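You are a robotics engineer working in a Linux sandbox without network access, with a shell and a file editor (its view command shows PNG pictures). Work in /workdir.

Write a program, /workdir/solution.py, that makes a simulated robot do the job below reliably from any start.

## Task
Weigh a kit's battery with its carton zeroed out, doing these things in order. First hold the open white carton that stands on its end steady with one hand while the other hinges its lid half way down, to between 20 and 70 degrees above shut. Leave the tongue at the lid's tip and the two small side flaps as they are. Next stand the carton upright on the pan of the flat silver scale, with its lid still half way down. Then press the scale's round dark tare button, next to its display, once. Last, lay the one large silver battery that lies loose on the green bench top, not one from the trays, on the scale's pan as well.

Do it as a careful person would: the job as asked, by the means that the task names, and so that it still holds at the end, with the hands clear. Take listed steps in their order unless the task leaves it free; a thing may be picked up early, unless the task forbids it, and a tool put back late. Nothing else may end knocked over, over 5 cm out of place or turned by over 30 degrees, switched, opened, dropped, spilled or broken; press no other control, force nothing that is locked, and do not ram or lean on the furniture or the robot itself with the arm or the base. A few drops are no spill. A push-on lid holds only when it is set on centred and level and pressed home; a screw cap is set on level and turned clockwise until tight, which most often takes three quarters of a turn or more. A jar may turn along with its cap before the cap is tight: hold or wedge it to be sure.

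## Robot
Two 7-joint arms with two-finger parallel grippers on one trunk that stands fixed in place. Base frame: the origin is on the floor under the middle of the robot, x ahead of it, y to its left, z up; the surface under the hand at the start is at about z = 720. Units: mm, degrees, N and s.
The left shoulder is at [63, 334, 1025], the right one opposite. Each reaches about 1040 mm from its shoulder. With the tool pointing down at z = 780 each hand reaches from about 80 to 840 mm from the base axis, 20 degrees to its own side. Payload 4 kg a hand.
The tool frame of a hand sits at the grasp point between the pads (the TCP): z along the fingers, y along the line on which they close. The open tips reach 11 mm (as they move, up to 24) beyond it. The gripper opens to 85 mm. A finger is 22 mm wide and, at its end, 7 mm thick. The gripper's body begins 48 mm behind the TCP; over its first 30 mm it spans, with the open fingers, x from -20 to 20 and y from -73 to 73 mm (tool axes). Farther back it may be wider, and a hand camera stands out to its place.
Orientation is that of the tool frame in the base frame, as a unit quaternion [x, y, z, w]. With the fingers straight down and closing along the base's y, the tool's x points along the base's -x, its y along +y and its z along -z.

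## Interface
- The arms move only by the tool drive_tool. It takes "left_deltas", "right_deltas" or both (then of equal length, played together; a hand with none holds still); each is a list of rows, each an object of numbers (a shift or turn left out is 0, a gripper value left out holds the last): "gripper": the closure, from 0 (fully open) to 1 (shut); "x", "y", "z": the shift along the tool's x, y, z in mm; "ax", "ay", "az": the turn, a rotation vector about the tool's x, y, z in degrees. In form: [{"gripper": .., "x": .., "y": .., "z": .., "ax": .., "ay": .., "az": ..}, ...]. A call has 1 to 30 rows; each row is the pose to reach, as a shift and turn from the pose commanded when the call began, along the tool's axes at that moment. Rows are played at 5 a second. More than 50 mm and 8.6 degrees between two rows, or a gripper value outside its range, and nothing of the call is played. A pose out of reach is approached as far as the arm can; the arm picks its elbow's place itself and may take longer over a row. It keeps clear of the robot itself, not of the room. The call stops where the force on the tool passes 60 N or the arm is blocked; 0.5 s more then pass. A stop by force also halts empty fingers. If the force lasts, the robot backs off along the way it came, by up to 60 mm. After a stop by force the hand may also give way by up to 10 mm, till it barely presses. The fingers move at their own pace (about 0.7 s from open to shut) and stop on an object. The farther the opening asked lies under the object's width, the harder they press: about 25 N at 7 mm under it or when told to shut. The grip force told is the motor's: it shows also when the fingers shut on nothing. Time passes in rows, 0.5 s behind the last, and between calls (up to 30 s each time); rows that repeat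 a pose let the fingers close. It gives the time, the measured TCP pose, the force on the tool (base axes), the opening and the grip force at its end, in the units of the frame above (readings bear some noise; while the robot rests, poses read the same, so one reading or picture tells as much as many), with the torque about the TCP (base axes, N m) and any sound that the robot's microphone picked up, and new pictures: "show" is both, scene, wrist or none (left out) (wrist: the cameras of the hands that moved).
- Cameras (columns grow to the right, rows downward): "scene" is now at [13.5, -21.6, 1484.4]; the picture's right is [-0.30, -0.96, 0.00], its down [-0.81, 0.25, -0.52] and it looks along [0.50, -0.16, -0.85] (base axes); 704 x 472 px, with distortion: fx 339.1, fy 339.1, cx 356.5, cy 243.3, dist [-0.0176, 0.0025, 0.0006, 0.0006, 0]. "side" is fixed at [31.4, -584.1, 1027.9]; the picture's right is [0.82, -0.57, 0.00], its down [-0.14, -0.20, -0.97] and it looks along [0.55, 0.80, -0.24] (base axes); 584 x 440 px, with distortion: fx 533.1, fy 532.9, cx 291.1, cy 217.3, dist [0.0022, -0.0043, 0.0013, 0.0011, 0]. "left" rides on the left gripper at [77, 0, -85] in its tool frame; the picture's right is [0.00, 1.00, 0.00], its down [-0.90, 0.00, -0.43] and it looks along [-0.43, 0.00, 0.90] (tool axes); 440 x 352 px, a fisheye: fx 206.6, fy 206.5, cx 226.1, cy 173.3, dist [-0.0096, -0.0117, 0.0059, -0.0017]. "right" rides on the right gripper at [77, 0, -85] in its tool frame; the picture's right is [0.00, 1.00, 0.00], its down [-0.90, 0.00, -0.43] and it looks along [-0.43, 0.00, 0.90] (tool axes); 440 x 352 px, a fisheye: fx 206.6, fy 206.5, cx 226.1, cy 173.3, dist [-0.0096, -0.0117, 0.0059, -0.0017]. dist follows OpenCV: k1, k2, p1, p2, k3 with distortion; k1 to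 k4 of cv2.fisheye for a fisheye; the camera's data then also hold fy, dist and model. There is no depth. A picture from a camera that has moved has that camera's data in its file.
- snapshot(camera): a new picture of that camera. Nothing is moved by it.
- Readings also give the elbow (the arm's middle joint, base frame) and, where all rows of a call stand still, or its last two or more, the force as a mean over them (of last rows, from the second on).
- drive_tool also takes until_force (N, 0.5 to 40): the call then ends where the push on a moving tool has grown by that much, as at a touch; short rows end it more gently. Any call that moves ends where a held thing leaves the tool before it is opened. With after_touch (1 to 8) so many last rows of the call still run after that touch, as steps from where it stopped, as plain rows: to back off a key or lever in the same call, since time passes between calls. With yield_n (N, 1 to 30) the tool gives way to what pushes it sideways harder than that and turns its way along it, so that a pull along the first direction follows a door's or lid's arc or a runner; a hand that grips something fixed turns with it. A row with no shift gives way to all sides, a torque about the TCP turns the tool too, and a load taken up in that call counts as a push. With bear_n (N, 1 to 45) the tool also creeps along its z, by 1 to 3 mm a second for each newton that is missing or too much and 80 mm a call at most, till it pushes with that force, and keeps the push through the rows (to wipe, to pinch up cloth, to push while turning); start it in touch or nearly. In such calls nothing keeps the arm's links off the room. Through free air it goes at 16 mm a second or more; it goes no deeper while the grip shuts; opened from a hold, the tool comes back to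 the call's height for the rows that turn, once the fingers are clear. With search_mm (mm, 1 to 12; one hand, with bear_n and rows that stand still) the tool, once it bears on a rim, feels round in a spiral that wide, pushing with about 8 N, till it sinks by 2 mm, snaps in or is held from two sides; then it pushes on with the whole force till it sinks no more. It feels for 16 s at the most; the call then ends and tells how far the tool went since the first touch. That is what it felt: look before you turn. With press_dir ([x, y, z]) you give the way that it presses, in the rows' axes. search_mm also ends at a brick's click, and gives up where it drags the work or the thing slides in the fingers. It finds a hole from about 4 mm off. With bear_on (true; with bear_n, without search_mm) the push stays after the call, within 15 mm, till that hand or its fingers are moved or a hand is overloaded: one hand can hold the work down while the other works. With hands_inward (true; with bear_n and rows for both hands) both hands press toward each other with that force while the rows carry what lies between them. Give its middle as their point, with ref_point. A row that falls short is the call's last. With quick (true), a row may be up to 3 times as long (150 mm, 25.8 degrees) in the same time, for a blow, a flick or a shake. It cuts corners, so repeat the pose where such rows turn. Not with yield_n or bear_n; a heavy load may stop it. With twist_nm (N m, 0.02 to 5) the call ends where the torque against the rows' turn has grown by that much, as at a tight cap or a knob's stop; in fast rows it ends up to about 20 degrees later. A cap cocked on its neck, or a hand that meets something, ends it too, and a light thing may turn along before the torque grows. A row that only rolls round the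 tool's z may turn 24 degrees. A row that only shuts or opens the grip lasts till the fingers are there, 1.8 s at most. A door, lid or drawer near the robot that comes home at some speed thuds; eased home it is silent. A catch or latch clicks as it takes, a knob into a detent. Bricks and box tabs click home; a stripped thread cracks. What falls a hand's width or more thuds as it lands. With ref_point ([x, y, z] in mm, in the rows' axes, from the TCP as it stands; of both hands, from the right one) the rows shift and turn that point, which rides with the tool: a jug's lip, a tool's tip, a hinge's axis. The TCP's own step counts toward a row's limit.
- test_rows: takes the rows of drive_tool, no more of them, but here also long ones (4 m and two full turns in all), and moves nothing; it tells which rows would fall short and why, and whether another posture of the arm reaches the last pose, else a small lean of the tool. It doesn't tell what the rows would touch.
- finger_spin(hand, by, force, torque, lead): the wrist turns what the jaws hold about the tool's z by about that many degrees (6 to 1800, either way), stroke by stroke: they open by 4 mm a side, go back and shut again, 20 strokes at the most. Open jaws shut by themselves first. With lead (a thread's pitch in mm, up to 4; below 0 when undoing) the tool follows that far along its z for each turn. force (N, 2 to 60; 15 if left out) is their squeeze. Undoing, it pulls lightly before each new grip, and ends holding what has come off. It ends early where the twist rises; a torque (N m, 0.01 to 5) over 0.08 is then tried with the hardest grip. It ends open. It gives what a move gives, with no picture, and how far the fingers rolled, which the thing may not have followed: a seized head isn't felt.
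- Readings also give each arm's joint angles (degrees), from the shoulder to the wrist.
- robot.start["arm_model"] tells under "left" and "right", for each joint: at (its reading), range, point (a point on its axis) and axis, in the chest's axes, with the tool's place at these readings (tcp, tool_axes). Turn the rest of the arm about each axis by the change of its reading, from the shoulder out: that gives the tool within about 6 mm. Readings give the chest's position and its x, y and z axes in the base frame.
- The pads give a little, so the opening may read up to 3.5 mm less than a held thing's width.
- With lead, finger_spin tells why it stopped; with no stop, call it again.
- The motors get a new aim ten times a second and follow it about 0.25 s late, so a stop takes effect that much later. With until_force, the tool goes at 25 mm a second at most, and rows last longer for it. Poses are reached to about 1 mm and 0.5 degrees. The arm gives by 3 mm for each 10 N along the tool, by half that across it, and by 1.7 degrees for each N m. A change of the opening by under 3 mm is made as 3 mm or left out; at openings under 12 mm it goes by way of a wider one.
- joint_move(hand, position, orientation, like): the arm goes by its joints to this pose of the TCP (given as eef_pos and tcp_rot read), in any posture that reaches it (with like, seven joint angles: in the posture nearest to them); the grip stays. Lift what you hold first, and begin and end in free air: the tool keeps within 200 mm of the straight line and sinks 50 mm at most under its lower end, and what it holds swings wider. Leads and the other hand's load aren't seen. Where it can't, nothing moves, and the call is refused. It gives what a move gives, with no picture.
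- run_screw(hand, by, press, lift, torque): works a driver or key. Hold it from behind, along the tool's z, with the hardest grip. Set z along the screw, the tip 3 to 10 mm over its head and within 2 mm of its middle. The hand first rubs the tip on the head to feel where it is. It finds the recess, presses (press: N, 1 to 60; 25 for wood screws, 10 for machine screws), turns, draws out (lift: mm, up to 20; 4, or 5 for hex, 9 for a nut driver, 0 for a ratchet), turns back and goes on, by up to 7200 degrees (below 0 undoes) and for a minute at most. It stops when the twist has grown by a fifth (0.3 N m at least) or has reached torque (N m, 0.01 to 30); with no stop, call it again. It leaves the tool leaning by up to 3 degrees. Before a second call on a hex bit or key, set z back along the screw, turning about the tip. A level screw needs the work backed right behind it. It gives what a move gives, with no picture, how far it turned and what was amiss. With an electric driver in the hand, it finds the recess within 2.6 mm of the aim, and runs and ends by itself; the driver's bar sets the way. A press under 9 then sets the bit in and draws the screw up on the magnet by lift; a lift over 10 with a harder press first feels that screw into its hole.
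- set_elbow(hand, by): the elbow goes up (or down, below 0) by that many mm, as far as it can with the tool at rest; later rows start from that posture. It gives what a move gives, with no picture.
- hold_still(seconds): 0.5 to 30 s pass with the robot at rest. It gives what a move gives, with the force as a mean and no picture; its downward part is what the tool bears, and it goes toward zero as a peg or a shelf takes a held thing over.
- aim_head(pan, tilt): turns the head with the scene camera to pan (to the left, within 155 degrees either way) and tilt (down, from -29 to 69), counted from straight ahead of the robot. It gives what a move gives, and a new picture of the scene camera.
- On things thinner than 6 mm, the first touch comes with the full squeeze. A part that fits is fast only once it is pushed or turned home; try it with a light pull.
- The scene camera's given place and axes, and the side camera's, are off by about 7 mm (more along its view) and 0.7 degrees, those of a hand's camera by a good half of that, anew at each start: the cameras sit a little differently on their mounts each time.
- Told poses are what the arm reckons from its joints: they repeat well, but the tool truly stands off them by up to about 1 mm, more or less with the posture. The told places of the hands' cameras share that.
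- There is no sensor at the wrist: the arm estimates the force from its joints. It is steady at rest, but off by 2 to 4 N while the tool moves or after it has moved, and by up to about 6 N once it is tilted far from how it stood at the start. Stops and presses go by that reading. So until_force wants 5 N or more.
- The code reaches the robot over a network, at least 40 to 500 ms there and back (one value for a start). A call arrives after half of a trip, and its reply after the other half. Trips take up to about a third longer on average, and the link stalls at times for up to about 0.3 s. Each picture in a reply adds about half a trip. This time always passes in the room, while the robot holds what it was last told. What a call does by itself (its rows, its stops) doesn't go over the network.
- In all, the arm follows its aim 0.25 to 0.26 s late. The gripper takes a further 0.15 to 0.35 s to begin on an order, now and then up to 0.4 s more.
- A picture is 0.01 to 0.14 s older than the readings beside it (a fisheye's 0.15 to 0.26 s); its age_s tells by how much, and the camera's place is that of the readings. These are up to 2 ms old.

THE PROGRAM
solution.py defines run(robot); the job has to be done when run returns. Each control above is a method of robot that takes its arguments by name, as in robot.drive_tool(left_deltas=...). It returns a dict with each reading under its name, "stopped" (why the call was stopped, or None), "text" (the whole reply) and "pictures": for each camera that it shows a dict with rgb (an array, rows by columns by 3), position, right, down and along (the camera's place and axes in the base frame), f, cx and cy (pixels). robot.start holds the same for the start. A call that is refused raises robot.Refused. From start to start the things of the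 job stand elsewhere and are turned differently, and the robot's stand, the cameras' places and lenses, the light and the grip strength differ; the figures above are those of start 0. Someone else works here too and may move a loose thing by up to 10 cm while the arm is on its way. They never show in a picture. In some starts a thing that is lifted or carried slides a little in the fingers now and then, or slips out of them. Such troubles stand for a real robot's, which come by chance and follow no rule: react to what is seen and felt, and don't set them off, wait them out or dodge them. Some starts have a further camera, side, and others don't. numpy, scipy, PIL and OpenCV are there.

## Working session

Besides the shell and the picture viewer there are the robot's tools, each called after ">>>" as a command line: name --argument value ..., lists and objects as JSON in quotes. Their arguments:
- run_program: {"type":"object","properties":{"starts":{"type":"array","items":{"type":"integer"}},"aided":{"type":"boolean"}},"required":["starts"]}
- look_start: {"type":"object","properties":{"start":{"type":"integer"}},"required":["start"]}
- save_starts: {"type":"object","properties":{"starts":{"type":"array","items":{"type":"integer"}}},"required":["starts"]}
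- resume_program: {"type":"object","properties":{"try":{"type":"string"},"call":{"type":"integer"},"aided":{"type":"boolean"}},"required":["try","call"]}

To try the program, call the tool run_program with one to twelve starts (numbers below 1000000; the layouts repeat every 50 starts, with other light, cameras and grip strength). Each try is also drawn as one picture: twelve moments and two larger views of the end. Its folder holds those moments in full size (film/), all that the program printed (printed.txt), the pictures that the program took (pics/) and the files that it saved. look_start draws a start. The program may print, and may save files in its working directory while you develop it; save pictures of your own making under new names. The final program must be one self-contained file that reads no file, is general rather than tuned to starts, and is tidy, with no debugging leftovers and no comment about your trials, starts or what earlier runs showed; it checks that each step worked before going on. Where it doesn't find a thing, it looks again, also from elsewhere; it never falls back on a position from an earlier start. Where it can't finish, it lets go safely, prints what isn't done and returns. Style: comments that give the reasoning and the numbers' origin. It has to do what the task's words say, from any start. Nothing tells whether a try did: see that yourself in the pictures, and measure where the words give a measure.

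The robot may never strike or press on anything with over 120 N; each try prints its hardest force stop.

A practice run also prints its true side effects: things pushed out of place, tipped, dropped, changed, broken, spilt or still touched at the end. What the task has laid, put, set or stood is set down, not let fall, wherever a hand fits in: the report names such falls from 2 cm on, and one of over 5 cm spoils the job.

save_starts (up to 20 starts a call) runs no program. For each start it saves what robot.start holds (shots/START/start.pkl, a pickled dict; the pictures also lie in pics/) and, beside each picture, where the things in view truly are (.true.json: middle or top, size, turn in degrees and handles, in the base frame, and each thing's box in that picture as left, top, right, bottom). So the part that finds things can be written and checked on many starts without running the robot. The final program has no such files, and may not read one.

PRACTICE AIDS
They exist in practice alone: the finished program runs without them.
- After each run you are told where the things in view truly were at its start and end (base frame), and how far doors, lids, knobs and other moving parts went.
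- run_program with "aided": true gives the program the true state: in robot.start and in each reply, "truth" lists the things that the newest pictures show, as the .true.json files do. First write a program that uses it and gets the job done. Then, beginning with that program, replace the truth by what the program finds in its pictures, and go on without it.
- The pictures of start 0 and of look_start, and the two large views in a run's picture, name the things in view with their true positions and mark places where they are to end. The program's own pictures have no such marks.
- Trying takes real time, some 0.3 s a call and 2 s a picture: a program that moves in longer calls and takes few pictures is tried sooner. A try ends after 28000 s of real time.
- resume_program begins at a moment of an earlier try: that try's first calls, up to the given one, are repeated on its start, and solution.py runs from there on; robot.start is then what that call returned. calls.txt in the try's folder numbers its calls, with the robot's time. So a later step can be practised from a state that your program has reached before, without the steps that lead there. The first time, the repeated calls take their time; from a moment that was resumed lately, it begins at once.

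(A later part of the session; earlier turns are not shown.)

View /workdir/runs/023_start40/film.png

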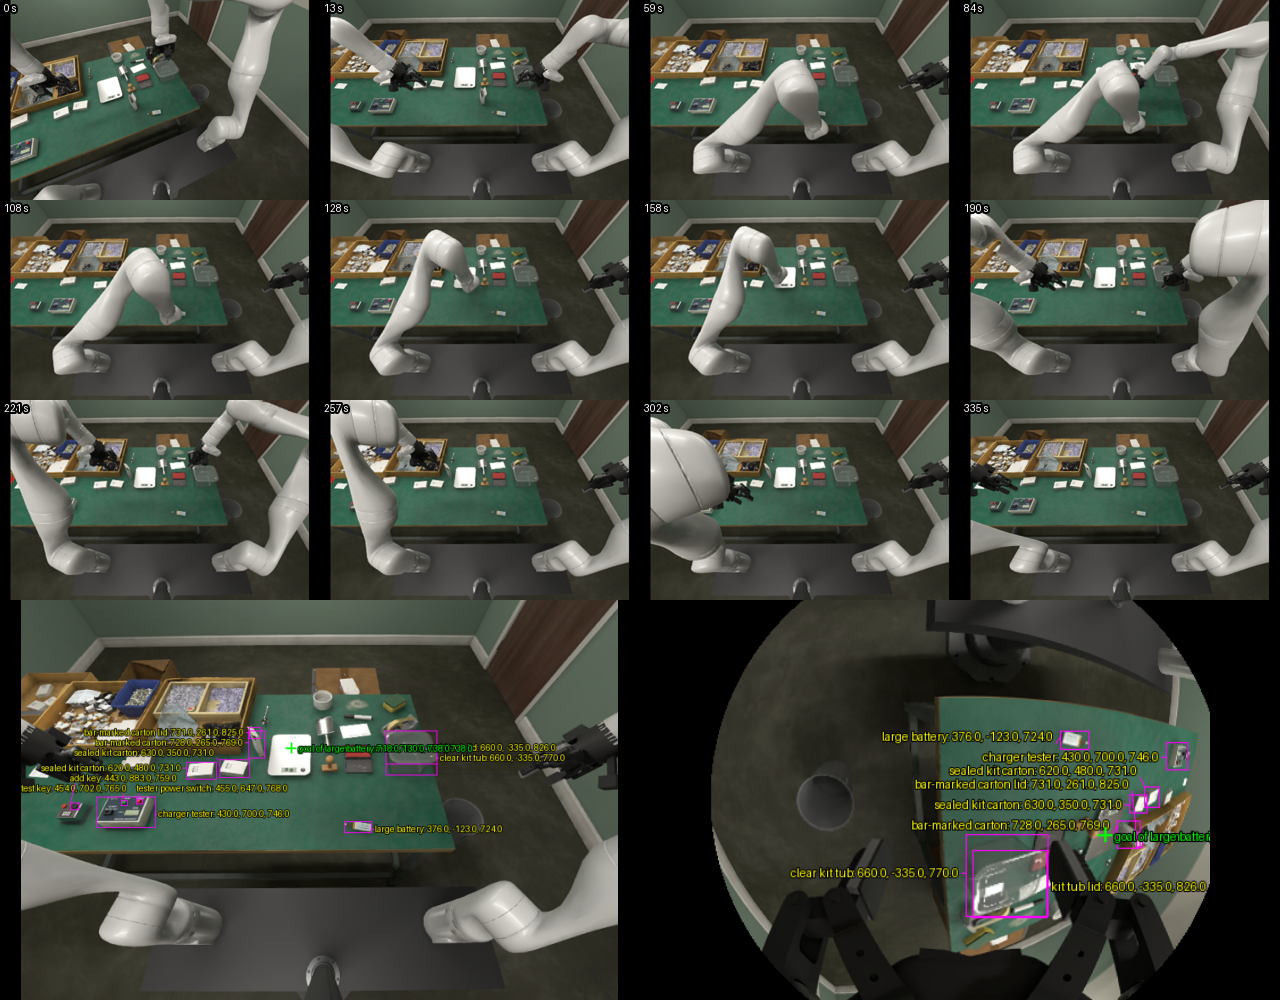

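```bash
cd /workdir; cat runs/023_start40/printed.txt; cut -c1-220 runs/023_start40/calls.txt | sed -n 70,140p; ls runs/023_start40 runs/023_start40/pics | grep -v json | tr '\n' ' '; ls src dev; cat mk.sh
```

```text
Trouble: the left hand was stopped: stopped in row 5 (left hand): the arm was blocked; the commanded pose is now the measured one.
Trouble: no hand has a way to the carton.
Trouble: the carton is not where it was.
Trouble: the carton is not where it was.
Trouble: the carton is not where it was.
Not done: stand the carton on the pan; press the tare button; lay the battery on the pan.
70 134.3 s drive_tool
71 134.8 s snapshot
72 135.8 s test_rows
73 137.6 s drive_tool
74 138.0 s snapshot
75 139.1 s test_rows
76 140.9 s drive_tool
77 141.3 s snapshot
78 142.4 s test_rows
79 143.8 s drive_tool
80 144.2 s snapshot
81 145.5 s test_rows
82 146.9 s drive_tool
83 147.3 s snapshot
84 148.5 s test_rows
85 149.9 s drive_tool
86 150.3 s snapshot
87 151.4 s test_rows
88 153.9 s drive_tool
89 154.3 s test_rows
90 158.1 s drive_tool
91 158.6 s test_rows
92 164.1 s drive_tool
93 166.0 s drive_tool
94 169.2 s drive_tool
95 180.2 s joint_move
96 185.4 s joint_move
97 190.1 s joint_move
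98 190.6 s snapshot
99 191.2 s snapshot
100 191.9 s snapshot
101 199.7 s test_rows
102 201.8 s drive_tool
103 206.5 s joint_move
104 206.9 s test_rows
105 209.8 s drive_tool
106 221.4 s joint_move
107 221.9 s snapshot
108 222.6 s snapshot
109 223.3 s snapshot
110 242.4 s joint_move
111 243.8 s drive_tool
112 247.8 s joint_move
113 248.3 s snapshot
114 249.2 s test_rows
115 253.2 s drive_tool
116 253.6 s test_rows
117 256.6 s drive_tool
118 265.9 s joint_move
119 266.4 s snapshot
120 267.0 s snapshot
121 267.7 s snapshot
122 286.7 s joint_move
123 288.0 s drive_tool
124 291.8 s joint_move
125 292.3 s snapshot
126 293.3 s test_rows
127 297.2 s drive_tool
128 302.4 s joint_move
129 305.3 s joint_move
130 305.8 s snapshot
131 306.5 s snapshot
132 307.2 s snapshot
133 321.2 s joint_move
134 323.6 s drive_tool
135 329.2 s joint_move
136 329.6 s snapshot
137 334.9 s joint_move
runs/023_start40: calls.txt film film.png pics printed.txt solution.py  runs/023_start40/pics: 000_left.png 000_right.png 000_scene.png 000_side.png 002_left.png 004_right.png 005_scene.png 010_left.png 012_right.png 013_scene.png 019_left.png 022_left.png 026_left.png 029_left.png 032_left.png 033_left.png 047_left.png 050_left.png 053_left.png 057_left.png 060_left.png 064_left.png 067_left.png 071_left.png 074_left.png 078_left.png 081_left.png 084_left.png 088_left.png 091_left.png 095_left.png 098_left.png 102_left.png 118_left.png 119_right.png 120_scene.png 129_left.png 130_right.png 131_scene.png 136_left.png 143_left.png 144_right.png 145_scene.png 150_left.png 156_left.png 157_right.png 158_scene.png 163_right.png dev:
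base.py
brief.py
cam.py
e1.py
e2.py
e3.py
e4.py
e5.py
ed.py
f_job_aided.py
holds0.pkl
holds1.pkl
holdsb0.pkl
holdsb1.pkl
k1.py
kin.py
kin0.py
lids.pkl
lids2.pkl
lint.py
load.py
m.png
m2.png
m2.py
m_a.png
m_b.png
mkslip.py
mont.py
o1.txt
o2.txt
pick.py
plan_test.py
plan_test2.py
prov.py
show.py
slip.py
solution_019.py
solution_021.py
src_018
start_const.py
summ.py
summ2.py
t.py
t2.py
t3.py
t4.py
t5.py
t6.py
t7.py
t8.py
t9.py
t_close.py
track0.pkl
track1.pkl
util.py
wrap.py

src:
a_head.py
b_arm.py
c_view.py
d_find.py
e_plan.py
f_job.py
#!/bin/sh
cd /workdir
cat src/a_head.py src/b_arm.py src/c_view.py src/d_find.py src/e_plan.py src/f_job.py > solution.py
for f in "$@"; do cat dev/$f.py >> solution.py; done
python -c "exec(open('solution.py').read())"
```

```bash
cd /workdir; cat src/a_head.py src/b_arm.py
```

```text
"""Weigh a kit's battery with its carton zeroed out.

One hand grips the carton's body, the shut fingers of the other push the lid half way
down, and the first hand stands the carton on the pan. Then the tare button is pressed
and the battery is laid beside the carton. Things are found by fitting their outlines to
the pictures, and are looked at again just before they are touched and while they are
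carried. Ways are chosen by a cost, which adds up how near they come to the joints' limits,
to the other arm and to the things around. The battery is called the cell here.
Units are mm, degrees and N, in the base frame unless said otherwise.
"""
import math
from contextlib import suppress
from typing import NamedTuple

import cv2
import numpy as np
from scipy import ndimage
from scipy.spatial.transform import Rotation, Slerp

HANDS = ("left", "right")
CAMERAS = (*HANDS, "scene")
UP = np.array([0.0, 0.0, 1.0])
BENCH_Z = 720.0          # from the robot's description; descents onto it are force-guarded

# Sizes of the things, as measured on them.
CARTON_W, CARTON_D, CARTON_H = 62.0, 22.0, 98.0
LID_LENGTH, TONGUE_LENGTH = 21.0, 12.0       # the tongue carries on in the lid's plane
LID_OPEN = 118.0         # the open lid leans back by this much from shut
FLAP_LENGTH, FLAP_LEAN = 13.0, 10.0
SCALE_L, SCALE_W, SCALE_H, SCALE_CORNER = 220.0, 170.0, 18.0, 18.0
# Places on the scale from its middle: x points away from the display, y to the left.
PAN_MIDDLE, PAN_HALF = np.array([18.0, 0.0]), np.array([70.0, 73.0])
BUTTON_AT, BUTTON_RADIUS, BUTTON_RISE = np.array([-86.0, -55.0]), 9.0, 3.0
DISPLAY_AT, DISPLAY_HALF = np.array([-86.0, 0.0]), np.array([12.0, 30.0])
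CELL_L, CELL_W, CELL_H = 62.0, 29.0, 9.0     # the battery's body
CELL_TAPE = 6.0          # yellow tape covers this much of one end
CELL_LEAD = 32.0         # wire and plug stand out this far from the taped end
PAN_Z = BENCH_Z + SCALE_H

TIP = 24.0               # nearly shut fingertips reach this far beyond the TCP
FULL_OPENING = 85.0


class Trouble(Exception):
    """A step did not work; the message says what was seen or felt."""


# --------------------------------------------------------------------------- geometry

class Pose(NamedTuple):
    """The pose of a tool or a thing: its place, and a matrix whose columns are its x, y and z."""
    p: np.ndarray
    R: np.ndarray

    def shifted(self, by):
        return Pose(self.p + by, self.R)

    def backed(self, mm):
        return Pose(self.p - mm * self.R[:, 2], self.R)

    def at_height(self, z):
        return Pose(np.array([self.p[0], self.p[1], z]), self.R)

    def world(self, points):
        return np.asarray(points, float) @ self.R.T + self.p

    def local(self, points):
        return (np.asarray(points, float) - self.p) @ self.R

    def holding(self, pose):
        """A pose that is given in this one's frame, in the base frame."""
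        return Pose(self.world(pose.p), self.R @ pose.R)

    def within(self, frame):
        return Pose(frame.local(self.p), frame.R.T @ self.R)

    def turned(self, angle):
        return Pose(self.p, Rotation.from_euler("z", angle, degrees=True).as_matrix() @ self.R)

    @property
    def yaw(self):
        return math.degrees(math.atan2(self.R[1, 0] - self.R[0, 1], self.R[0, 0] + self.R[1, 1]))


def spot(p, yaw):
    """The pose of an upright thing: the middle of its underside, and the heading of its x."""
    return Pose(np.array(p, float), np.eye(3)).turned(yaw)


def unit(v):
    v = np.asarray(v, float)
    return v / (np.linalg.norm(v, axis=-1, keepdims=True) + 1e-12)


def cos(angle):
    return np.cos(np.radians(angle))


def sin(angle):
    return np.sin(np.radians(angle))


def azimuth_of(v):
    return math.degrees(math.atan2(v[1], v[0]))


def heading(angle):
    return np.stack([cos(angle), sin(angle), 0.0 * angle], axis=-1)


def wrap(angle):
    return (angle + 180.0) % 360.0 - 180.0


def tool_axes(z, x):
    """Axes with the fingers along z and the camera's side as near to x as can be."""
    z = unit(z)
    x = unit(x - z * np.dot(x, z))
    return np.column_stack([x, np.cross(z, x), z])


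def aimed(azimuth, pitch):
    """Fingers pointing along azimuth and down by pitch, closing level, camera on top."""
    ahead = heading(azimuth)
    return tool_axes(ahead * cos(pitch) - UP * sin(pitch), ahead * sin(pitch) + UP * cos(pitch))


def downward(camera_side):
    """Fingers straight down, with the camera on the side that this heading points to."""
    return aimed(camera_side, 90.0)


def turn_between(a, b):
    return math.degrees(Rotation.from_matrix(a.R.T @ b.R).magnitude())


def in_steps(poses, step, turn):
    """The straight way through the poses, cut into steps of at most so many mm and degrees."""
    out = [poses[0]]
    for a, b in zip(poses, poses[1:]):
        count = max(1, math.ceil(max(np.linalg.norm(b.p - a.p) / step, turn_between(a, b) / turn)))
        shares = np.arange(1, count + 1) / count
        turns = Slerp([0, 1], Rotation.from_matrix([a.R, b.R]))(shares).as_matrix()
        out += [Pose(a.p + (b.p - a.p) * s, R) for s, R in zip(shares, turns)]
    return out


# --------------------------------------------------------------------------- the arms

def hand_balls(opening):
    """Balls (x, y, z, radius in the tool frame) that cover the gripper, camera and wrist.

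    The sizes are those of the robot's description, and farther back those that its pictures show.
    """
    half = opening / 2
    balls = [(0, 0, -70, 26), (-5, 0, -105, 43), (0, 0, -140, 44), (85, 0, -100, 26)]
    balls += [(0, 0, z, 47) for z in (-185, -230, -270, -310)]
    for side in (1, -1):
        balls += [(0, side * (half + 5), 11, 12), (0, side * (half + 7), -10, 14),
                  (0, side * (half + 16), -35, 18), (0, side * (46 + half / 6), -62, 20),
                  (55, side * 28, -158, 22)]
    return np.array(balls, float)


def placed(balls, pose):
    return np.column_stack([balls[:, :3] @ pose.R.T + pose.p, balls[:, 3]])


def rod(a, b, radius, count):
    """Balls along the line from a to b; a and b may be stacks of points."""
    shares = np.linspace(0, 1, count)[:, None]
    centres = np.asarray(a)[..., None, :] * (1 - shares) + np.asarray(b)[..., None, :] * shares
    return np.concatenate([centres, np.full(centres.shape[:-1] + (1,), radius)], axis=-1)


def gap(a, b):
    """The least distance between two sets of balls; a may be a stack of sets."""
    apart = np.linalg.norm(a[..., :, None, :3] - b[:, :3], axis=-1)
    return (apart - a[..., :, None, 3] - b[:, 3]).min(axis=(-1, -2))


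# The post that carries the head, as the hand cameras show it.
MAST = rod([-35.0, 0.0, BENCH_Z], [-35.0, 0.0, 1500.0], 40.0, 16)


class Arm:
    """An arm as a ball shoulder, a hinge elbow and a ball wrist.

    The real joints are offset by some 6 mm, which changes the angles by 2 to 3 degrees:
    good enough to choose postures that stay well inside the joints' ranges.
    """

    def __init__(self, start, hand):
        model = start["arm_model"][hand]
        turn, shift, points, axes = np.eye(3), np.zeros(3), [], []
        for angle, point, axis in zip(model["at"], model["point"], model["axis"]):
            # Turn every joint back to zero, where the arm stands straight up.
            points.append(turn @ point + shift)
            axes.append(turn @ unit(axis))
            back = Rotation.from_rotvec(-angle * unit(axis), degrees=True).as_matrix()
            shift = turn @ (point - back @ point) + shift
            turn = turn @ back
        self.signs = np.round(np.sum(axes, axis=1))
        self.ranges = np.array(model["range"], float)
        self.shoulder = points[1] + start["chest position"]
        self.upper = points[3][2] - points[1][2]
        self.fore = points[5][2] - points[3][2]
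        self.hand = (turn @ model["tcp"] + shift)[2] - points[5][2]
        self.tool_at_zero = np.round(turn @ np.array(model["tool_axes"]).T)

    def postures(self, pose):
        """All sets of joint angles for a pose, with the elbow swung round in 4 degree steps."""
        wrist = pose.p - pose.R[:, 2] * self.hand
        span = np.linalg.norm(wrist - self.shoulder)
        if not self.upper - self.fore + 20 < span < self.upper + self.fore - 10:
            return np.zeros((0, 7))
        line = (wrist - self.shoulder) / span
        along = (span ** 2 + self.upper ** 2 - self.fore ** 2) / (2 * span)
        high = unit(UP - line * line[2] + 1e-6)
        swing = np.arange(0, 360, 4)[:, None]
        out = cos(swing) * high + sin(swing) * np.cross(line, high)
        elbow = self.shoulder + along * line + math.sqrt(self.upper ** 2 - along ** 2) * out
        upper, fore = unit(elbow - self.shoulder), unit(wrist - elbow)
        hinge = unit(np.cross(upper, fore))
        at_shoulder = np.stack([np.cross(hinge, upper), hinge, upper], axis=2)
        at_wrist = np.stack([np.cross(hinge, fore), hinge, fore], axis=1) @ pose.R @ self.tool_at_zero.T
        bend = np.arccos(np.sum(upper * fore, axis=1))[:, None]

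        def ball_joint(m, s):
            return np.column_stack([np.arctan2(s * m[:, 1, 2], s * m[:, 0, 2]),
                                    s * np.arccos(np.clip(m[:, 2, 2], -1, 1)),
                                    np.arctan2(s * m[:, 2, 1], -s * m[:, 2, 0])])

        return self.signs * np.degrees(np.vstack([
            np.hstack([ball_joint(at_shoulder, i), bend, ball_joint(at_wrist, j)])
            for i in (1, -1) for j in (1, -1)]))

    def chain(self, angles):
        """Elbow, wrist and TCP for each row of joint angles."""
        angles = np.atleast_2d(angles) * self.signs
        upper = Rotation.from_euler("ZYZ", angles[:, :3], degrees=True)
        fore = upper * Rotation.from_euler("YZ", angles[:, 3:5], degrees=True)
        hand = fore * Rotation.from_euler("YZ", angles[:, 5:], degrees=True)
        elbow = self.shoulder + upper.apply(UP * self.upper)
        wrist = elbow + fore.apply(UP * self.fore)
        return elbow, wrist, wrist + hand.apply(UP * self.hand)

    def link_balls(self, angles):
        """Balls over the upper arm and forearm, which are about 100 thick; the seventh is the elbow."""
        elbow, wrist, _ = self.chain(angles)
        shoulder = np.broadcast_to(self.shoulder, elbow.shape)
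        return np.concatenate([rod(shoulder, elbow, 52.0, 7), rod(elbow, wrist, 50.0, 6)], axis=1)

    def balls(self, angles, pose, opening):
        foot = np.array([*self.shoulder[:2], BENCH_Z])
        return np.vstack([rod(foot, self.shoulder, 52.0, 6), self.link_balls(angles)[0],
                          placed(hand_balls(opening), pose)])

    def margin(self, angles):
        """How many degrees the tightest joint is from the end of its range."""
        return np.minimum(angles - self.ranges[:, 0], self.ranges[:, 1] - angles).min(axis=-1)

    def follow(self, angles, poses):
        """Joint angles (pose, posture, joint) along a way, moving as little as the robot does."""
        trail = []
        for pose in poses:
            options = self.postures(pose)
            if len(options) == 0:
                return None
            change = wrap(options[None] - angles[:, None])
            nearest = (change ** 2).sum(axis=2).argmin(axis=1)
            angles = angles + change[np.arange(len(angles)), nearest]
            trail.append(angles)
        return np.array(trail)


def shortfall(have, want, none):
    """A cost that is 0 while there is as much as wanted and grows to 100 where it is used up."""
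    return 100.0 * np.maximum(0.0, (want - have) / (want - none)) ** 2


class Route(NamedTuple):
    """A planned way: its cost (100 and more is not fit to run) and its joint angles."""
    cost: float
    poses: list
    trail: np.ndarray


NO_ROUTE = Route(math.inf, [], np.zeros((0, 7)))
ARM_FLOOR = BENCH_Z + 125.0      # the tallest things on the bench end below this


def plan_route(arm, poses, now, others, opening, keep_posture=False):
    """The best posture in which to run through the poses, clear of the balls in others."""
    steps = in_steps(poses, 45.0, 12.0)
    if keep_posture:
        starts = np.array([now], float)
    else:
        starts = arm.postures(steps[0])[::2]
        starts = starts[arm.margin(starts) > 10]
        if len(starts):
            starts = starts[arm.chain(starts)[0][:, 2] > ARM_FLOOR + 70]
    trail = arm.follow(starts, steps) if len(starts) else None
    if trail is None:
        return NO_ROUTE
    others = np.vstack([others, MAST])
    links = arm.link_balls(trail.reshape(-1, 7))
    lowest = (links[..., 2] - links[..., 3]).min(axis=1)
    cost = (shortfall(arm.margin(trail), 35.0, 6.0)
            + shortfall(lowest, ARM_FLOOR + 25, ARM_FLOOR - 15).reshape(trail.shape[:2])
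            + shortfall(links[:, 6, 2], ARM_FLOOR + 220, ARM_FLOOR).reshape(trail.shape[:2])
            + shortfall(gap(links, others), 90.0, 15.0).reshape(trail.shape[:2])).max(axis=0)
    # A joint that must race between two steps marks a singular posture.
    if len(trail) > 1:
        cost += shortfall(-np.abs(np.diff(trail, axis=0)).max(axis=(0, 2)), -22.0, -50.0)
    if not keep_posture:
        # The arm gets there by its joints: prefer a short swing that keeps the elbow high.
        swing = now + np.linspace(0, 1, 7)[:, None, None] * (starts - now)
        dip = np.min([p[:, 2] for p in arm.chain(swing.reshape(-1, 7))], axis=0)
        cost += 0.5 * shortfall(dip.reshape(7, -1).min(axis=0), ARM_FLOOR + 90, ARM_FLOOR)
        cost += 0.03 * np.linalg.norm(starts - now, axis=1)
    hands = np.array([placed(hand_balls(opening), pose) for pose in steps])
    best = int(np.argmin(cost))
    return Route(float(cost[best] + shortfall(gap(hands, others).min(), 25.0, -5.0)), poses, trail[:, best])


# Swings by the joints may sink by 50 mm and the hand hangs 75 mm lower when it rolls:
# from this height on they pass over the carton's lid.
SWING_Z = BENCH_Z + 255.0


def over(arm, pose):
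    """The pose lifted to swinging height, and drawn toward the shoulder where the reach runs out."""
    high = pose.at_height(SWING_Z)
    out = high.p - high.R[:, 2] * arm.hand - arm.shoulder
    reach = math.sqrt((arm.upper + arm.fore - 45) ** 2 - out[2] ** 2)
    return high.shifted(-unit(out * (1, 1, 0)) * max(0.0, np.hypot(*out[:2]) - reach))


def way_out(arm, pose, back=70.0):
    """Back along the fingers till they are clear of any of the things, then up."""
    return [pose.backed(back), over(arm, pose.backed(back))]


def lookout(hand, x, y, z):
    """Fingers down but leaning in from the hand's own side, so that its camera sees the middle."""
    inward = -1.0 if hand == "left" else 1.0
    return Pose(np.array([x, y, z], float), tool_axes([0, 0.4 * inward, -1], -heading(0)))


# Pairs of places from which the hands look at the bench: over all things, and out of the
# head camera's view of the work. The later ones see behind what hides things from the first.
LOOKOUTS = [{"left": lookout("left", x, left, z), "right": lookout("right", x, right, z)}
            for x, left, right, z in ((400, 330, -230, 1000), (540, 280, -170, 1010), (300, 260, -280, 1030))]
# While one hand works alone the other stands out to its side, beyond all that is to be reached.
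PARK = {"left": lookout("left", 360, 540, 1030), "right": lookout("right", 360, -520, 1030)}


class Refusal(Trouble):
    """The robot would not do a move, and nothing has moved."""


class Body:
    """The robot's controls, with its newest readings."""

    def __init__(self, robot):
        self.robot = robot
        self.state = robot.start
        self.arms = {hand: Arm(robot.start, hand) for hand in HANDS}
        # How far each camera sits off its told place; for a hand's, in the tool's axes.
        self.mount = {camera: np.zeros(3) for camera in CAMERAS}
        self.parked = {}
        for hand, arm in self.arms.items():
            angles = plan_route(arm, [PARK[hand]], self.angles(hand), MAST, FULL_OPENING).trail[0]
            self.parked[hand] = arm.balls(angles, PARK[hand], FULL_OPENING)

    def call(self, control, **arguments):
        try:
            reply = getattr(self.robot, control)(**arguments)
        except self.robot.Refused as refusal:
            raise Refusal(f"{control} was refused: {refusal}") from None
        if "left_eef_pos" in reply:
            self.state = reply
        return reply

    def pose(self, hand):
        return Pose(np.array(self.state[hand + "_eef_pos"], float),
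                    Rotation.from_quat(self.state[hand + "_tcp_rot"]).as_matrix())

    def angles(self, hand):
        return np.array(self.state[hand + "_joint angles"], float)

    def opening(self, hand):
        return float(self.state[hand + "_opening"])

    def balls(self, hand):
        return self.arms[hand].balls(self.angles(hand), self.pose(hand), self.opening(hand))

    def plan(self, hand, poses, opening, keep_posture=False):
        """A route for a hand, with the other where it is now."""
        return plan_route(self.arms[hand], poses, self.angles(hand), self.balls(other(hand)),
                          opening, keep_posture)

    def plan_alone(self, hand, poses, opening):
        """A route for a hand once the other is parked."""
        return plan_route(self.arms[hand], poses, self.angles(hand), self.parked[other(hand)], opening)

    def rows(self, hand, steps):
        """Poses as rows for drive_tool, which counts them from where the tool stands."""
        here = self.pose(hand)
        rows = []
        for pose in steps:
            shift = here.R.T @ (pose.p - here.p)
            turn = Rotation.from_matrix(here.R.T @ pose.R).as_rotvec(degrees=True)
            rows.append(dict(zip(("x", "y", "z", "ax", "ay", "az"), map(float, (*shift, *turn)))))
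        return rows

    def drive(self, hand, poses, step=35.0, turn=6.0, exact=True, **guards):
        """Move straight through the poses; gives why the robot stopped early, or None.

        A call takes 30 rows of up to 50 mm and 8.6 degrees; steps and counts stay under that.
        """
        steps = in_steps([self.pose(hand), *poses], step, turn)[1:]
        steps.append(steps[-1])              # a repeated row lets the arm settle
        for first in range(0, len(steps), 28):
            rows = {hand + "_deltas": self.rows(hand, steps[first:first + 28])}
            # A row out of reach would be approached off the line, so ask beforehand.
            if exact and "every row is in reach" not in self.call("test_rows", **rows)["text"]:
                raise Refusal(f"the {hand} hand cannot go that way")
            stopped = self.call("drive_tool", **rows, **guards)["stopped"]
            if stopped:
                return stopped
        return None

    def move(self, hand, poses, step=35.0, turn=6.0, exact=True):
        """Like drive, for ways on which nothing should be met."""
        stopped = self.drive(hand, poses, step, turn, exact)
        if stopped:
            raise Trouble(f"the {hand} hand was stopped: {stopped}")

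    def rise(self, hand, back=70.0):
        """Take a low hand up to swinging height, or as near to it as the arm can."""
        if self.pose(hand).p[2] < SWING_Z - 15:
            self.move(hand, way_out(self.arms[hand], self.pose(hand), back), 25.0, exact=False)

    def swing(self, hand, route):
        """Go by the joints to the first pose of a route, in the posture planned for it."""
        if route.cost == math.inf:
            raise Refusal(f"the {hand} arm has no posture for that place")
        first = route.poses[0]
        stopped = self.call("joint_move", hand=hand, position=first.p.tolist(),
                            orientation=Rotation.from_matrix(first.R).as_quat().tolist(),
                            like=route.trail[0].tolist())["stopped"]
        if stopped:
            raise Trouble(f"the {hand} arm was stopped: {stopped}")

    def enter(self, hand, route):
        """Swing to a route's start; in two halves if the robot finds one swing too wide."""
        try:
            self.swing(hand, route)
        except Refusal:
            if route.cost == math.inf:
                raise
            way = in_steps([self.pose(hand), route.poses[0]], 20.0, 5.0)
            halfway = way[len(way) // 2]
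            halfway = halfway.shifted(heading(0) * max(0.0, 430.0 - halfway.p[0]) + UP * 30.0)
            self.swing(hand, self.plan(hand, [halfway], self.opening(hand)))
            self.swing(hand, route)

    def send(self, hand, pose):
        """To a place high over the bench: up first, then straight, if the posture allows it."""
        self.rise(hand)
        here = self.pose(hand)
        if np.linalg.norm(here.p - pose.p) < 5 and turn_between(here, pose) < 3:
            return
        if self.plan(hand, [here, pose], FULL_OPENING, keep_posture=True).cost < 40:
            with suppress(Refusal):
                return self.move(hand, [pose], 45.0, 8.0)
        with suppress(Refusal):
            return self.enter(hand, self.plan(hand, [pose], FULL_OPENING))
        # Up here it does no harm to fall short: the robot keeps clear of itself.
        self.move(hand, [pose], 45.0, 8.0, exact=False)

    def grip(self, hand, opening):
        """Ask for an opening; gives the one reached."""
        row = {"gripper": float(np.clip(1 - opening / FULL_OPENING, 0, 1))}
        self.call("drive_tool", **{hand + "_deltas": [row, row]})
        return self.opening(hand)

    def look(self, camera, *hiding):
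        """A new view; besides the arms, further sets of balls may hide things from it."""
        picture = self.call("snapshot", camera=camera)["pictures"][camera]
        view = View(picture, np.vstack([*(self.balls(hand) for hand in HANDS), *hiding]))
        view.place += self.pose(camera).R @ self.mount[camera] if camera in HANDS else self.mount[camera]
        return view


def other(hand):
    return HANDS[1 - HANDS.index(hand)]
```

```bash
cd /workdir; cat src/e_plan.py
```

```text
# --------------------------------------------------------------------------- planning

SQUEEZE = 5.0            # asked for under a thing's width: half of the 25 N that 7 mm give
CELL_OPENING = 52.0
LID_GOAL = 45.0          # the middle of 20 to 70
LID_DONE = 60.0          # 70, less 4 for the measure and 6 for creeping back up


def carton_balls(carton):
    """Balls that cover the standing carton with its lid half way down."""
    centres = [(x, 0, z) for x in (-20, 0, 20) for z in (14, 38, 62, 86, 108)]
    return np.column_stack([carton.world(centres), np.full(len(centres), 18.0)])


def clutter_cost(field, balls, poses, most=120.0):
    """For the nearest that the balls come to things; the map makes these up to 35 mm too large."""
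    steps = in_steps(poses, 20.0, 10.0)
    room = Clutter.room(field, np.array([placed(balls, pose) for pose in steps])).min()
    return min(most, 0.4 * float(shortfall(room, 25.0, -5.0)))


def cheapest_first(plans, most=math.inf):
    """Those of the plans (cost, ...) that cost less than this, in order.

    One margin used up costs 100; the more costs a plan adds up, the more it is allowed.
    """
    return sorted((plan for plan in plans if plan[0] < most), key=lambda plan: plan[0])


class Hold(NamedTuple):
    """A way to hold the carton: the fingers' heading from its own x, their pitch and height.

    From a narrow side (0 or 180) the fingers close on the broad faces; from the front
    (90) on the narrow ones. Either way the top stays free and in the hand camera's view.
    """
    hand: str
    side: float
    pitch: float
    height: float

    @property
    def width(self):
        return CARTON_W if self.side == 90 else CARTON_D

    @property
    def opening(self):
        return min(FULL_OPENING, self.width + 40.0)

    @property
    def lid_aim(self):
        """Opposite a hold from the side the other hand pushes with its fingers' flat, and the lid
        ends 6 degrees higher than aimed at; from the front with their edge, and as much lower."""
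        return LID_GOAL + (6.0 if self.side == 90 else -6.0)

    def poses(self, carton):
        """Above, before and at the carton."""
        azimuth = carton.yaw + self.side
        # The pads reach about 19 mm to each side of the TCP and are to lie on the card.
        short = 2.0 if self.side == 90 else 13.0
        hold = Pose(carton.p - heading(azimuth) * short + UP * self.height, aimed(azimuth, self.pitch))
        above = Pose(hold.p - heading(azimuth) * 52.0, aimed(azimuth, 60.0)).at_height(SWING_Z)
        return [above, hold.backed(75.0), hold]


# Half way up, the fingers stay under the lid and over the scale; steeper than 34 degrees, the
# camera would be in the other hand's way. The higher holds lift the wrist over a neighbour.
HOLDS = ([Hold(hand, side, pitch, 50.0) for hand in HANDS for side in (0, 180, 90) for pitch in (24.0, 34.0)]
         + [Hold(hand, side, 34.0, 62.0) for hand in HANDS for side in (0, 180)])

# The shut fingertips in the tool frame: the corners of their end, and those of the knee
# at which they have grown to full thickness.
FINGERTIPS = np.array([(x, side * y, z) for x in (-11, 11) for side in (-1, 1)
                       for y, z in ((7.0, TIP), (12.5, TIP - 6.5))])


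def push_pose(carton, far, lid, lean, slant):
    """The shut fingers against the back of the lid when it stands at that angle.

    far points away from the holding hand. The fingers lean back as the open lid does,
    so that they pass under the tongue, and right themselves as it goes down; slant tips
    them away from the holding hand.
    """
    along, back = carton.R[:, 0], carton.R[:, 1]
    hinge = carton.world([0, CARTON_D / 2, CARTON_H])

    def ray(angle):
        return -back * cos(angle) + UP * sin(angle)

    finger = np.clip(lid + 8.0, 90.0, lean)
    R = tool_axes(-ray(finger) * cos(slant) - far * sin(slant), far)
    corners = FINGERTIPS @ R.T
    depth = corners @ ray(lid + 90)
    touch = np.average(corners, axis=0, weights=np.exp(-(depth - depth.min()) / 6))
    # The foremost corner lies in the lid's plane, 14 mm up its 20 and at most 8 mm off
    # its middle: clear of the rim, the tongue and the flaps.
    return Pose(hinge - ray(lid + 90) * depth.min() + ray(lid) * (14.0 - touch @ ray(lid))
                + along * (8.0 * far - touch).dot(along), R)


def push_poses(carton, far, lid_now, lid_goal, lean, slant):
    """The way in from above, the arc of the push, and the way out again."""
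    def behind(lid):
        return push_pose(carton, far, lid, lean, slant).shifted(
            12.0 * (carton.R[:, 1] * sin(lid) + UP * cos(lid)))

    start = behind(lid_now)
    way_in = [start.backed(60.0).at_height(SWING_Z), start.backed(60.0), start]
    count = max(2, math.ceil((lid_now - lid_goal) / 8))
    arc = [push_pose(carton, far, lid, lean, slant) for lid in np.linspace(lid_now, lid_goal, count)]
    clear = behind(lid_goal).shifted(carton.R[:, 1] * 15.0)
    return way_in, arc, [behind(lid_goal), clear, clear.shifted(far * 40.0).at_height(SWING_Z)]


def plan_push(body, hand, carton, far, others, lid_now):
    """The best (route, lean, slant) for the hand that pushes the lid."""
    best = (NO_ROUTE, 126.0, 0.0)
    # Less lean is easier on the arm, but lets the fingers brush the tongue.
    for lean, slant, dislike in ((126.0, 0.0, 0), (126.0, 12.0, 3), (108.0, 0.0, 30), (108.0, 12.0, 33)):
        if best[0].cost < dislike:
            break
        way_in, arc, way_back = push_poses(carton, far, lid_now, LID_GOAL, lean, slant)
        route = plan_route(body.arms[hand], way_in + arc[::3] + way_back, body.angles(hand), others, 0.0)
        if route.cost + dislike < best[0].cost:
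            best = (route._replace(cost=route.cost + dislike), lean, slant)
    return best


def plan_holds(body, carton, lid, field):
    """Holds that leave the other hand a way to the lid, if it is still open: [(cost, hold, route)]."""
    plans = []
    for hold in HOLDS:
        poses = hold.poses(carton)
        route = body.plan_alone(hold.hand, poses, hold.opening)
        if route.cost > 120:
            continue
        # From the front the open fingers have half the room, and higher up the carton may slide less far.
        cost = (route.cost + clutter_cost(field, hand_balls(hold.opening), poses, math.inf)
                + 12 * (hold.side == 90 or hold.height > 50))
        if lid > LID_DONE:
            holder = body.arms[hold.hand].balls(route.trail[-1], poses[-1], hold.width)
            far = heading(carton.yaw + hold.side)
            cost += plan_push(body, other(hold.hand), carton, far, holder, lid)[0].cost
        plans.append((cost, hold, route))
    return cheapest_first(plans, 250)


def carrying(pose, thing, goal):
    """What becomes of a pose that rides with a thing when that is brought to the goal."""
    return goal.holding(pose.within(thing))


def in_tool(balls, pose):
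    return np.column_stack([pose.local(balls[:, :3]), balls[:, 3]])


# Loads are carried low, so that one that slips falls less than 4 cm and the carton lands
# between the fingers. The battery's slides are harder to see, so it gets more room.
CARTON_CARRY_Z, CELL_CARRY_Z = PAN_Z + 10.0, PAN_Z + 15.0


def footprint(length, width):
    """Points along a rectangle's long sides, too close for a corner of the scale to get between."""
    return np.array([(x, y, 0) for x in np.linspace(-length, length, 5) for y in (-width, width)]) / 2


CARTON_FOOT, CELL_BODY = footprint(CARTON_W, CARTON_D), footprint(CELL_L, CELL_W)
CELL_FOOT = np.vstack([CELL_BODY, (CELL_L / 2 + CELL_LEAD, 0, 0)])


def doorsteps(scale):
    """Points on the bench before the display, from which a load comes on beside the button."""
    return [scale.world([-SCALE_L / 2 - 70, y, 0]) for y in (10, 55)]


def button_cost(scale, stops, half_length):
    """For carrying a load over the button, which it might press if it fell."""
    line = [(x, 0, 0) for x in (-half_length, 0, half_length)]
    passing = scale.local([stop.world(line) for stop in in_steps(stops, 10.0, 10.0)])
    return 0.4 * float(shortfall(np.linalg.norm(passing[..., :2] - BUTTON_AT, axis=-1).min(), 40.0, 10.0))


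def plan_stand(body, hold, carton, scale, field):
    """The held carton's way to the pan, as its own poses; the last one is over its goal."""
    here = body.pose(hold.hand)
    load = np.vstack([hand_balls(hold.width), in_tool(carton_balls(carton), here)])
    # Straight there, or by way of a point before the scale, to keep off its neighbours.
    vias = [None] + (doorsteps(scale) if off_scale(scale, carton.p) > 0 else [])
    best = (math.inf,)
    for turn in sorted(range(-135, 136, 15), key=abs):
        if best[0] < 0.06 * abs(turn):
            break
        # Toward the corner farthest from the button, 15 mm inside the pan's edge: that
        # leaves room for the hand at the button and for the battery.
        half = spot([0, 0, 0], carton.yaw + turn - scale.yaw).world(CARTON_FOOT).max(axis=0)[:2]
        goal = spot(scale.world([*(PAN_MIDDLE + PAN_HALF - half - 15.0), SCALE_H]), carton.yaw + turn)
        down = carrying(here, carton, goal)
        for via in vias:
            between = [] if via is None else [spot(via, carton.yaw + turn / 2)]
            stops = [stop.at_height(CARTON_CARRY_Z) for stop in (spot(carton.p, carton.yaw), *between, goal)]
            way = [carrying(here, carton, stop) for stop in stops]
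            cost = (0.06 * abs(turn) + (via is not None) + clutter_cost(field, load, way)
                    + 0.3 * button_cost(scale, stops, CARTON_W / 2 - 10))
            if cost < best[0]:
                way += [down, *way_out(body.arms[hold.hand], down)]
                cost += body.plan(hold.hand, way, hold.width, keep_posture=True).cost
            if cost < best[0]:
                best = (cost, stops)
    if best[0] > 200:
        raise Trouble("the holding hand has no way to the pan")
    return best[1]


def legs(stops, scale):
    """The carton's way cut into legs, after each of which the hand camera checks the hold.

    The scale slides on the bench under less force than the arm can feel, so a carton that
    has sunk in the fingers would shove it along: near its rim the legs are a third as long.
    """
    steps = in_steps(stops, 13.0, 4.0)
    cut, leg = [], []
    for step in steps:
        leg.append(step)
        near_rim = off_scale(scale, step.world(CARTON_FOOT)).min() < 15 and off_scale(scale, step.p) > -10
        if near_rim or len(leg) == 3 or step is steps[0] or step is steps[-1]:
            cut, leg = cut + [leg], []
    return cut


def press_pose(scale, side):
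    """The shut fingertips on the button's top, the camera toward this side of the scale."""
    return Pose(scale.world([*BUTTON_AT, SCALE_H + BUTTON_RISE + TIP]), downward(scale.yaw + side))


def plan_press(body, scale, carton):
    """Ways to the tare button: [(cost, hand, side, route)], best first."""
    plans = []
    for hand in HANDS:
        # From the display's end the camera sees both the button and the display.
        for side in (180.0, 150.0, 210.0):
            press = press_pose(scale, side)
            route = body.plan_alone(hand, [over(body.arms[hand], press), press.shifted(UP * 45), press], 0.0)
            room = gap(placed(hand_balls(0.0), press), carton_balls(carton))
            plans.append((route.cost + shortfall(room, 25.0, 0.0) + 0.1 * abs(side - 180), hand, side, route))
    return cheapest_first(plans, 150)


FLIPS = (0.0, 180.0)     # the hand's camera is over the battery's lead, or over its plain end


def cell_grasp(cell, flip):
    """Fingers down across the battery's body, their tips 1.5 mm over what it lies on."""
    return Pose(cell.p + UP * (TIP + 1.0), downward(cell.yaw + flip))


def cell_balls(cell):
    centres = [(x, 0, 15) for x in (-18, 0, 18, CELL_L / 2 + CELL_LEAD - 12)]
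    return np.column_stack([cell.world(centres), np.full(len(centres), 16.0)])


def cell_goals(scale, carton, flip):
    """For each heading, the place on the pan with most room: [(cost, pose)], best first."""
    shifts = np.array([(x, y, 0) for x in range(-56, 57, 7) for y in range(-56, 57, 7)]) @ scale.R.T
    goals = []
    for yaw in YAWS:
        middle = spot(scale.world([*PAN_MIDDLE, SCALE_H]), scale.yaw + yaw)
        balls = np.vstack([placed(hand_balls(CELL_OPENING), cell_grasp(middle, flip)), cell_balls(middle)])
        room = gap(balls + np.pad(shifts, ((0, 0), (0, 1)))[:, None], carton_balls(carton))
        inside = inside_pan(scale, middle.world(CELL_FOOT) + shifts[:, None])
        cost = shortfall(inside, 20.0, 0.0) + shortfall(room, 28.0, 3.0)
        goals.append((cost.min(), middle.shifted(shifts[np.argmin(cost)])))
    return cheapest_first(goals)


def detour(field, start, end):
    """The point by way of which the battery gets from start to end with most room."""
    vias = np.array([(x, y, BENCH_Z) for x in range(200, 720, 20) for y in range(-300, 400, 20)], float)
    # One ball stands for the battery with its lead, whichever way it is turned.
    way = np.concatenate([rod(np.broadcast_to(start, vias.shape), vias, 60.0, 12),
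                          rod(vias, np.broadcast_to(end, vias.shape), 60.0, 12)], axis=1)
    way[..., 2] = CELL_CARRY_Z
    lengths = np.column_stack([np.linalg.norm(vias - start, axis=1), np.linalg.norm(vias - end, axis=1)])
    tight = np.maximum(0, 20.0 - Clutter.room(field, way)) ** 2
    cost = lengths.sum(axis=1) + (tight * np.repeat(lengths, 12, axis=1) / 12).sum(axis=1) / 100
    return vias[np.argmin(cost)]


def open_bench(scale, field):
    """The place with most room on that part of the bench which both hands reach."""
    places = np.array([(x, y, BENCH_Z + 10, 0) for x in range(280, 421, 20) for y in range(-60, 121, 20)])
    return np.array([*places[np.argmax(hand_room(scale, field, places)), :2], BENCH_Z])


def lies_on_scale(cell, scale):
    """With its middle nearer to the rim than its place is known, it may just as well lean on it."""
    return off_scale(scale, cell.p) < -8


def scale_distance(scale, points):
    """How far points are from the scale's body; below 0 they are inside it."""
    beside, above = off_scale(scale, points), points[..., 2] - PAN_Z
    return np.hypot(np.maximum(beside, 0), np.maximum(above, 0)) + np.minimum(np.maximum(beside, above), 0)


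def hand_room(scale, field, balls):
    """How far balls surely stay from all things, the scale included; the map may be 10 mm too hopeful."""
    from_scale = scale_distance(scale, balls[..., :3]) - balls[..., 3]
    return np.minimum(Clutter.room(field, balls) - 10.0, from_scale)


def has_room(cell, flip, scale, field):
    """Whether the open hand fits down over the battery."""
    hand = placed(hand_balls(CELL_OPENING), cell_grasp(cell, flip))
    return lies_on_scale(cell, scale) or hand_room(scale, field, hand).min() > 0


def cell_ways(cell, scale, carton, field, flip):
    """Ways of the battery to the pan, as its own poses: [(cost, stops)]."""
    goals = cell_goals(scale, carton, flip)[:6]
    if off_scale(scale, cell.p) < 0:
        return [(cost, [cell, goal]) for cost, goal in goals]
    ways = []
    for doorstep in doorsteps(scale):
        via = detour(field, cell.p, doorstep)
        share = np.linalg.norm(via - cell.p) / (np.linalg.norm(via - cell.p) + np.linalg.norm(doorstep - via))
        # It is turned over the open bench, and goes on to the scale as it is to lie.
        for cost, goal in goals:
            between = spot(via, cell.yaw + share * wrap(goal.yaw - cell.yaw))
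            ways.append((cost, [cell, between, spot(doorstep, goal.yaw), goal]))
    return ways


def plan_cell(body, cell, scale, carton, field):
    """Ways to move the battery, [(cost, hand, flip, stops, route)], best first.

    They end on the pan, or, if no hand reaches both it and the battery, on the open bench.
    """
    plans = []
    for relay in (False, True):
        for flip in (flip for flip in FLIPS if has_room(cell, flip, scale, field)):
            grasp = cell_grasp(cell, flip)
            load = np.vstack([hand_balls(CELL_W), in_tool(cell_balls(cell), grasp)])
            ways = ([(0.0, [cell, spot(open_bench(scale, field), cell.yaw)])] if relay
                    else cell_ways(cell, scale, carton, field, flip))
            best = dict.fromkeys(HANDS, (math.inf,))
            for cost, stops in ways:
                stops = [stop.at_height(CELL_CARRY_Z) for stop in stops]
                way = [cell_grasp(stop, flip) for stop in stops]
                passing = np.array([placed(load, pose) for pose in in_steps(way, 20.0, 10.0)])
                cost += (0.04 * abs(wrap(stops[-1].yaw - cell.yaw)) + button_cost(scale, stops, CELL_L / 2)
                         + shortfall(gap(passing, carton_balls(carton)).min(), 20.0, 0.0)
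                         + clutter_cost(field, hand_balls(CELL_OPENING), [grasp, grasp.shifted(UP * 60)])
                         + clutter_cost(field, hand_balls(CELL_W), way))
                for hand in (hand for hand in HANDS if cost < best[hand][0]):
                    arm = body.arms[hand]
                    route = body.plan_alone(hand, [over(arm, grasp), grasp.backed(60.0), grasp, *way,
                                                   *way_out(arm, way[-1])], CELL_OPENING)
                    if route.cost < 100 and cost + route.cost < best[hand][0]:
                        best[hand] = (cost + route.cost, hand, flip, stops, route)
            plans += cheapest_first(best.values(), 300)
        if plans:
            break
    return cheapest_first(plans)


class Pinch(NamedTuple):
    """A hold on that part of the battery which is turned away from a neighbour.

    side is the heading of that part from the battery's own x. The wrist leans that way,
    and that way the battery is drawn out.
    """
    side: float
    width: float
    offset: float
    lean: float

    @property
    def opening(self):
        return self.width + 23.0

    def poses(self, cell):
        """Above and at the battery, and where it is let go of."""
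        out, R = heading(cell.yaw + self.side), aimed(cell.yaw + self.side, 90.0 + self.lean)
        # The fingers swing on links 57 mm long, so the wider they stand the shorter they reach.
        reach = TIP - 57.0 + math.sqrt(57.0 ** 2 - (self.width / 2 - 6.0) ** 2)
        at = Pose(cell.p + out * self.offset - R[:, 2] * reach, R)
        at = at.at_height(BENCH_Z + 1.0 + reach * cos(self.lean) + 11.0 * sin(self.lean))
        # The open hand stands out by 55 mm more than the battery's side does.
        return [at.backed(100.0), at, at.shifted(out * 80.0 + UP)]


# Across one end of it, or from end to end along one side, 3 mm beside the wire.
PINCHES = ([Pinch(side, CELL_W, 18.0, 18.0) for side in (0, 180)]
           + [Pinch(side, CELL_L, 15.5, 8.0) for side in (90, 270)])


def plan_pinch(body, cell, scale, field):
    """Ways to draw the battery off its neighbours: [(cost, hand, pinch, route)], best first."""
    plans = []
    for pinch in PINCHES:
        poses = pinch.poses(cell)
        balls = np.array([placed(hand_balls(pinch.opening), pose) for pose in poses])
        if scale_distance(scale, balls[..., :3]).min() < 0:
            continue
        # The map is too coarse to tell what fits, but it does tell which is the least tight.
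        cost = np.sum(np.maximum(0.0, 15.0 - hand_room(scale, field, balls)) ** 2) / 20
        ways = {hand: [over(arm, poses[0]), *poses, *way_out(arm, poses[-1])]
                for hand, arm in body.arms.items()}
        routes = {hand: body.plan_alone(hand, way, pinch.opening) for hand, way in ways.items()}
        hand = min(routes, key=lambda hand: routes[hand].cost)
        if routes[hand].cost < 100:
            plans.append((cost + routes[hand].cost, hand, pinch, routes[hand]))
    return cheapest_first(plans)


def plan_sweep(body, cell, scale):
    """Ways to push a battery that leans on the scale off its rim: [(cost, hand, route)], best first."""
    middle = scale.local(cell.p)[:2]
    axis = np.argmax(np.abs(middle) - (SCALE_L / 2, SCALE_W / 2))
    out = scale.R[:, axis] * np.sign(middle[axis])
    # Its part over the rim stands 9 mm higher than the scale. The shut fingers go through
    # there, 2 mm higher than the button, and lean outward to keep the wrist off the carton.
    corners = cell.world(CELL_BODY)
    high = np.average(corners, axis=0, weights=np.exp(-off_scale(scale, corners) / 8))
    rim = high - out * off_scale(scale, high)
    R = tool_axes(-UP * cos(15.0) - out * sin(15.0), out)
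    tips = Pose(rim - R[:, 2] * TIP, R).at_height(PAN_Z + BUTTON_RISE + 2 - (FINGERTIPS @ R.T)[:, 2].min())
    start = tips.shifted(out * (off_scale(scale, cell.world(CELL_FOOT)).min() - 30.0))
    way = [start.backed(60.0), start, tips.shifted(out * 25.0)]
    routes = {hand: body.plan_alone(hand, [over(arm, way[0]), *way], 0.0) for hand, arm in body.arms.items()}
    return cheapest_first([(route.cost, hand, route) for hand, route in routes.items()], 100)
```

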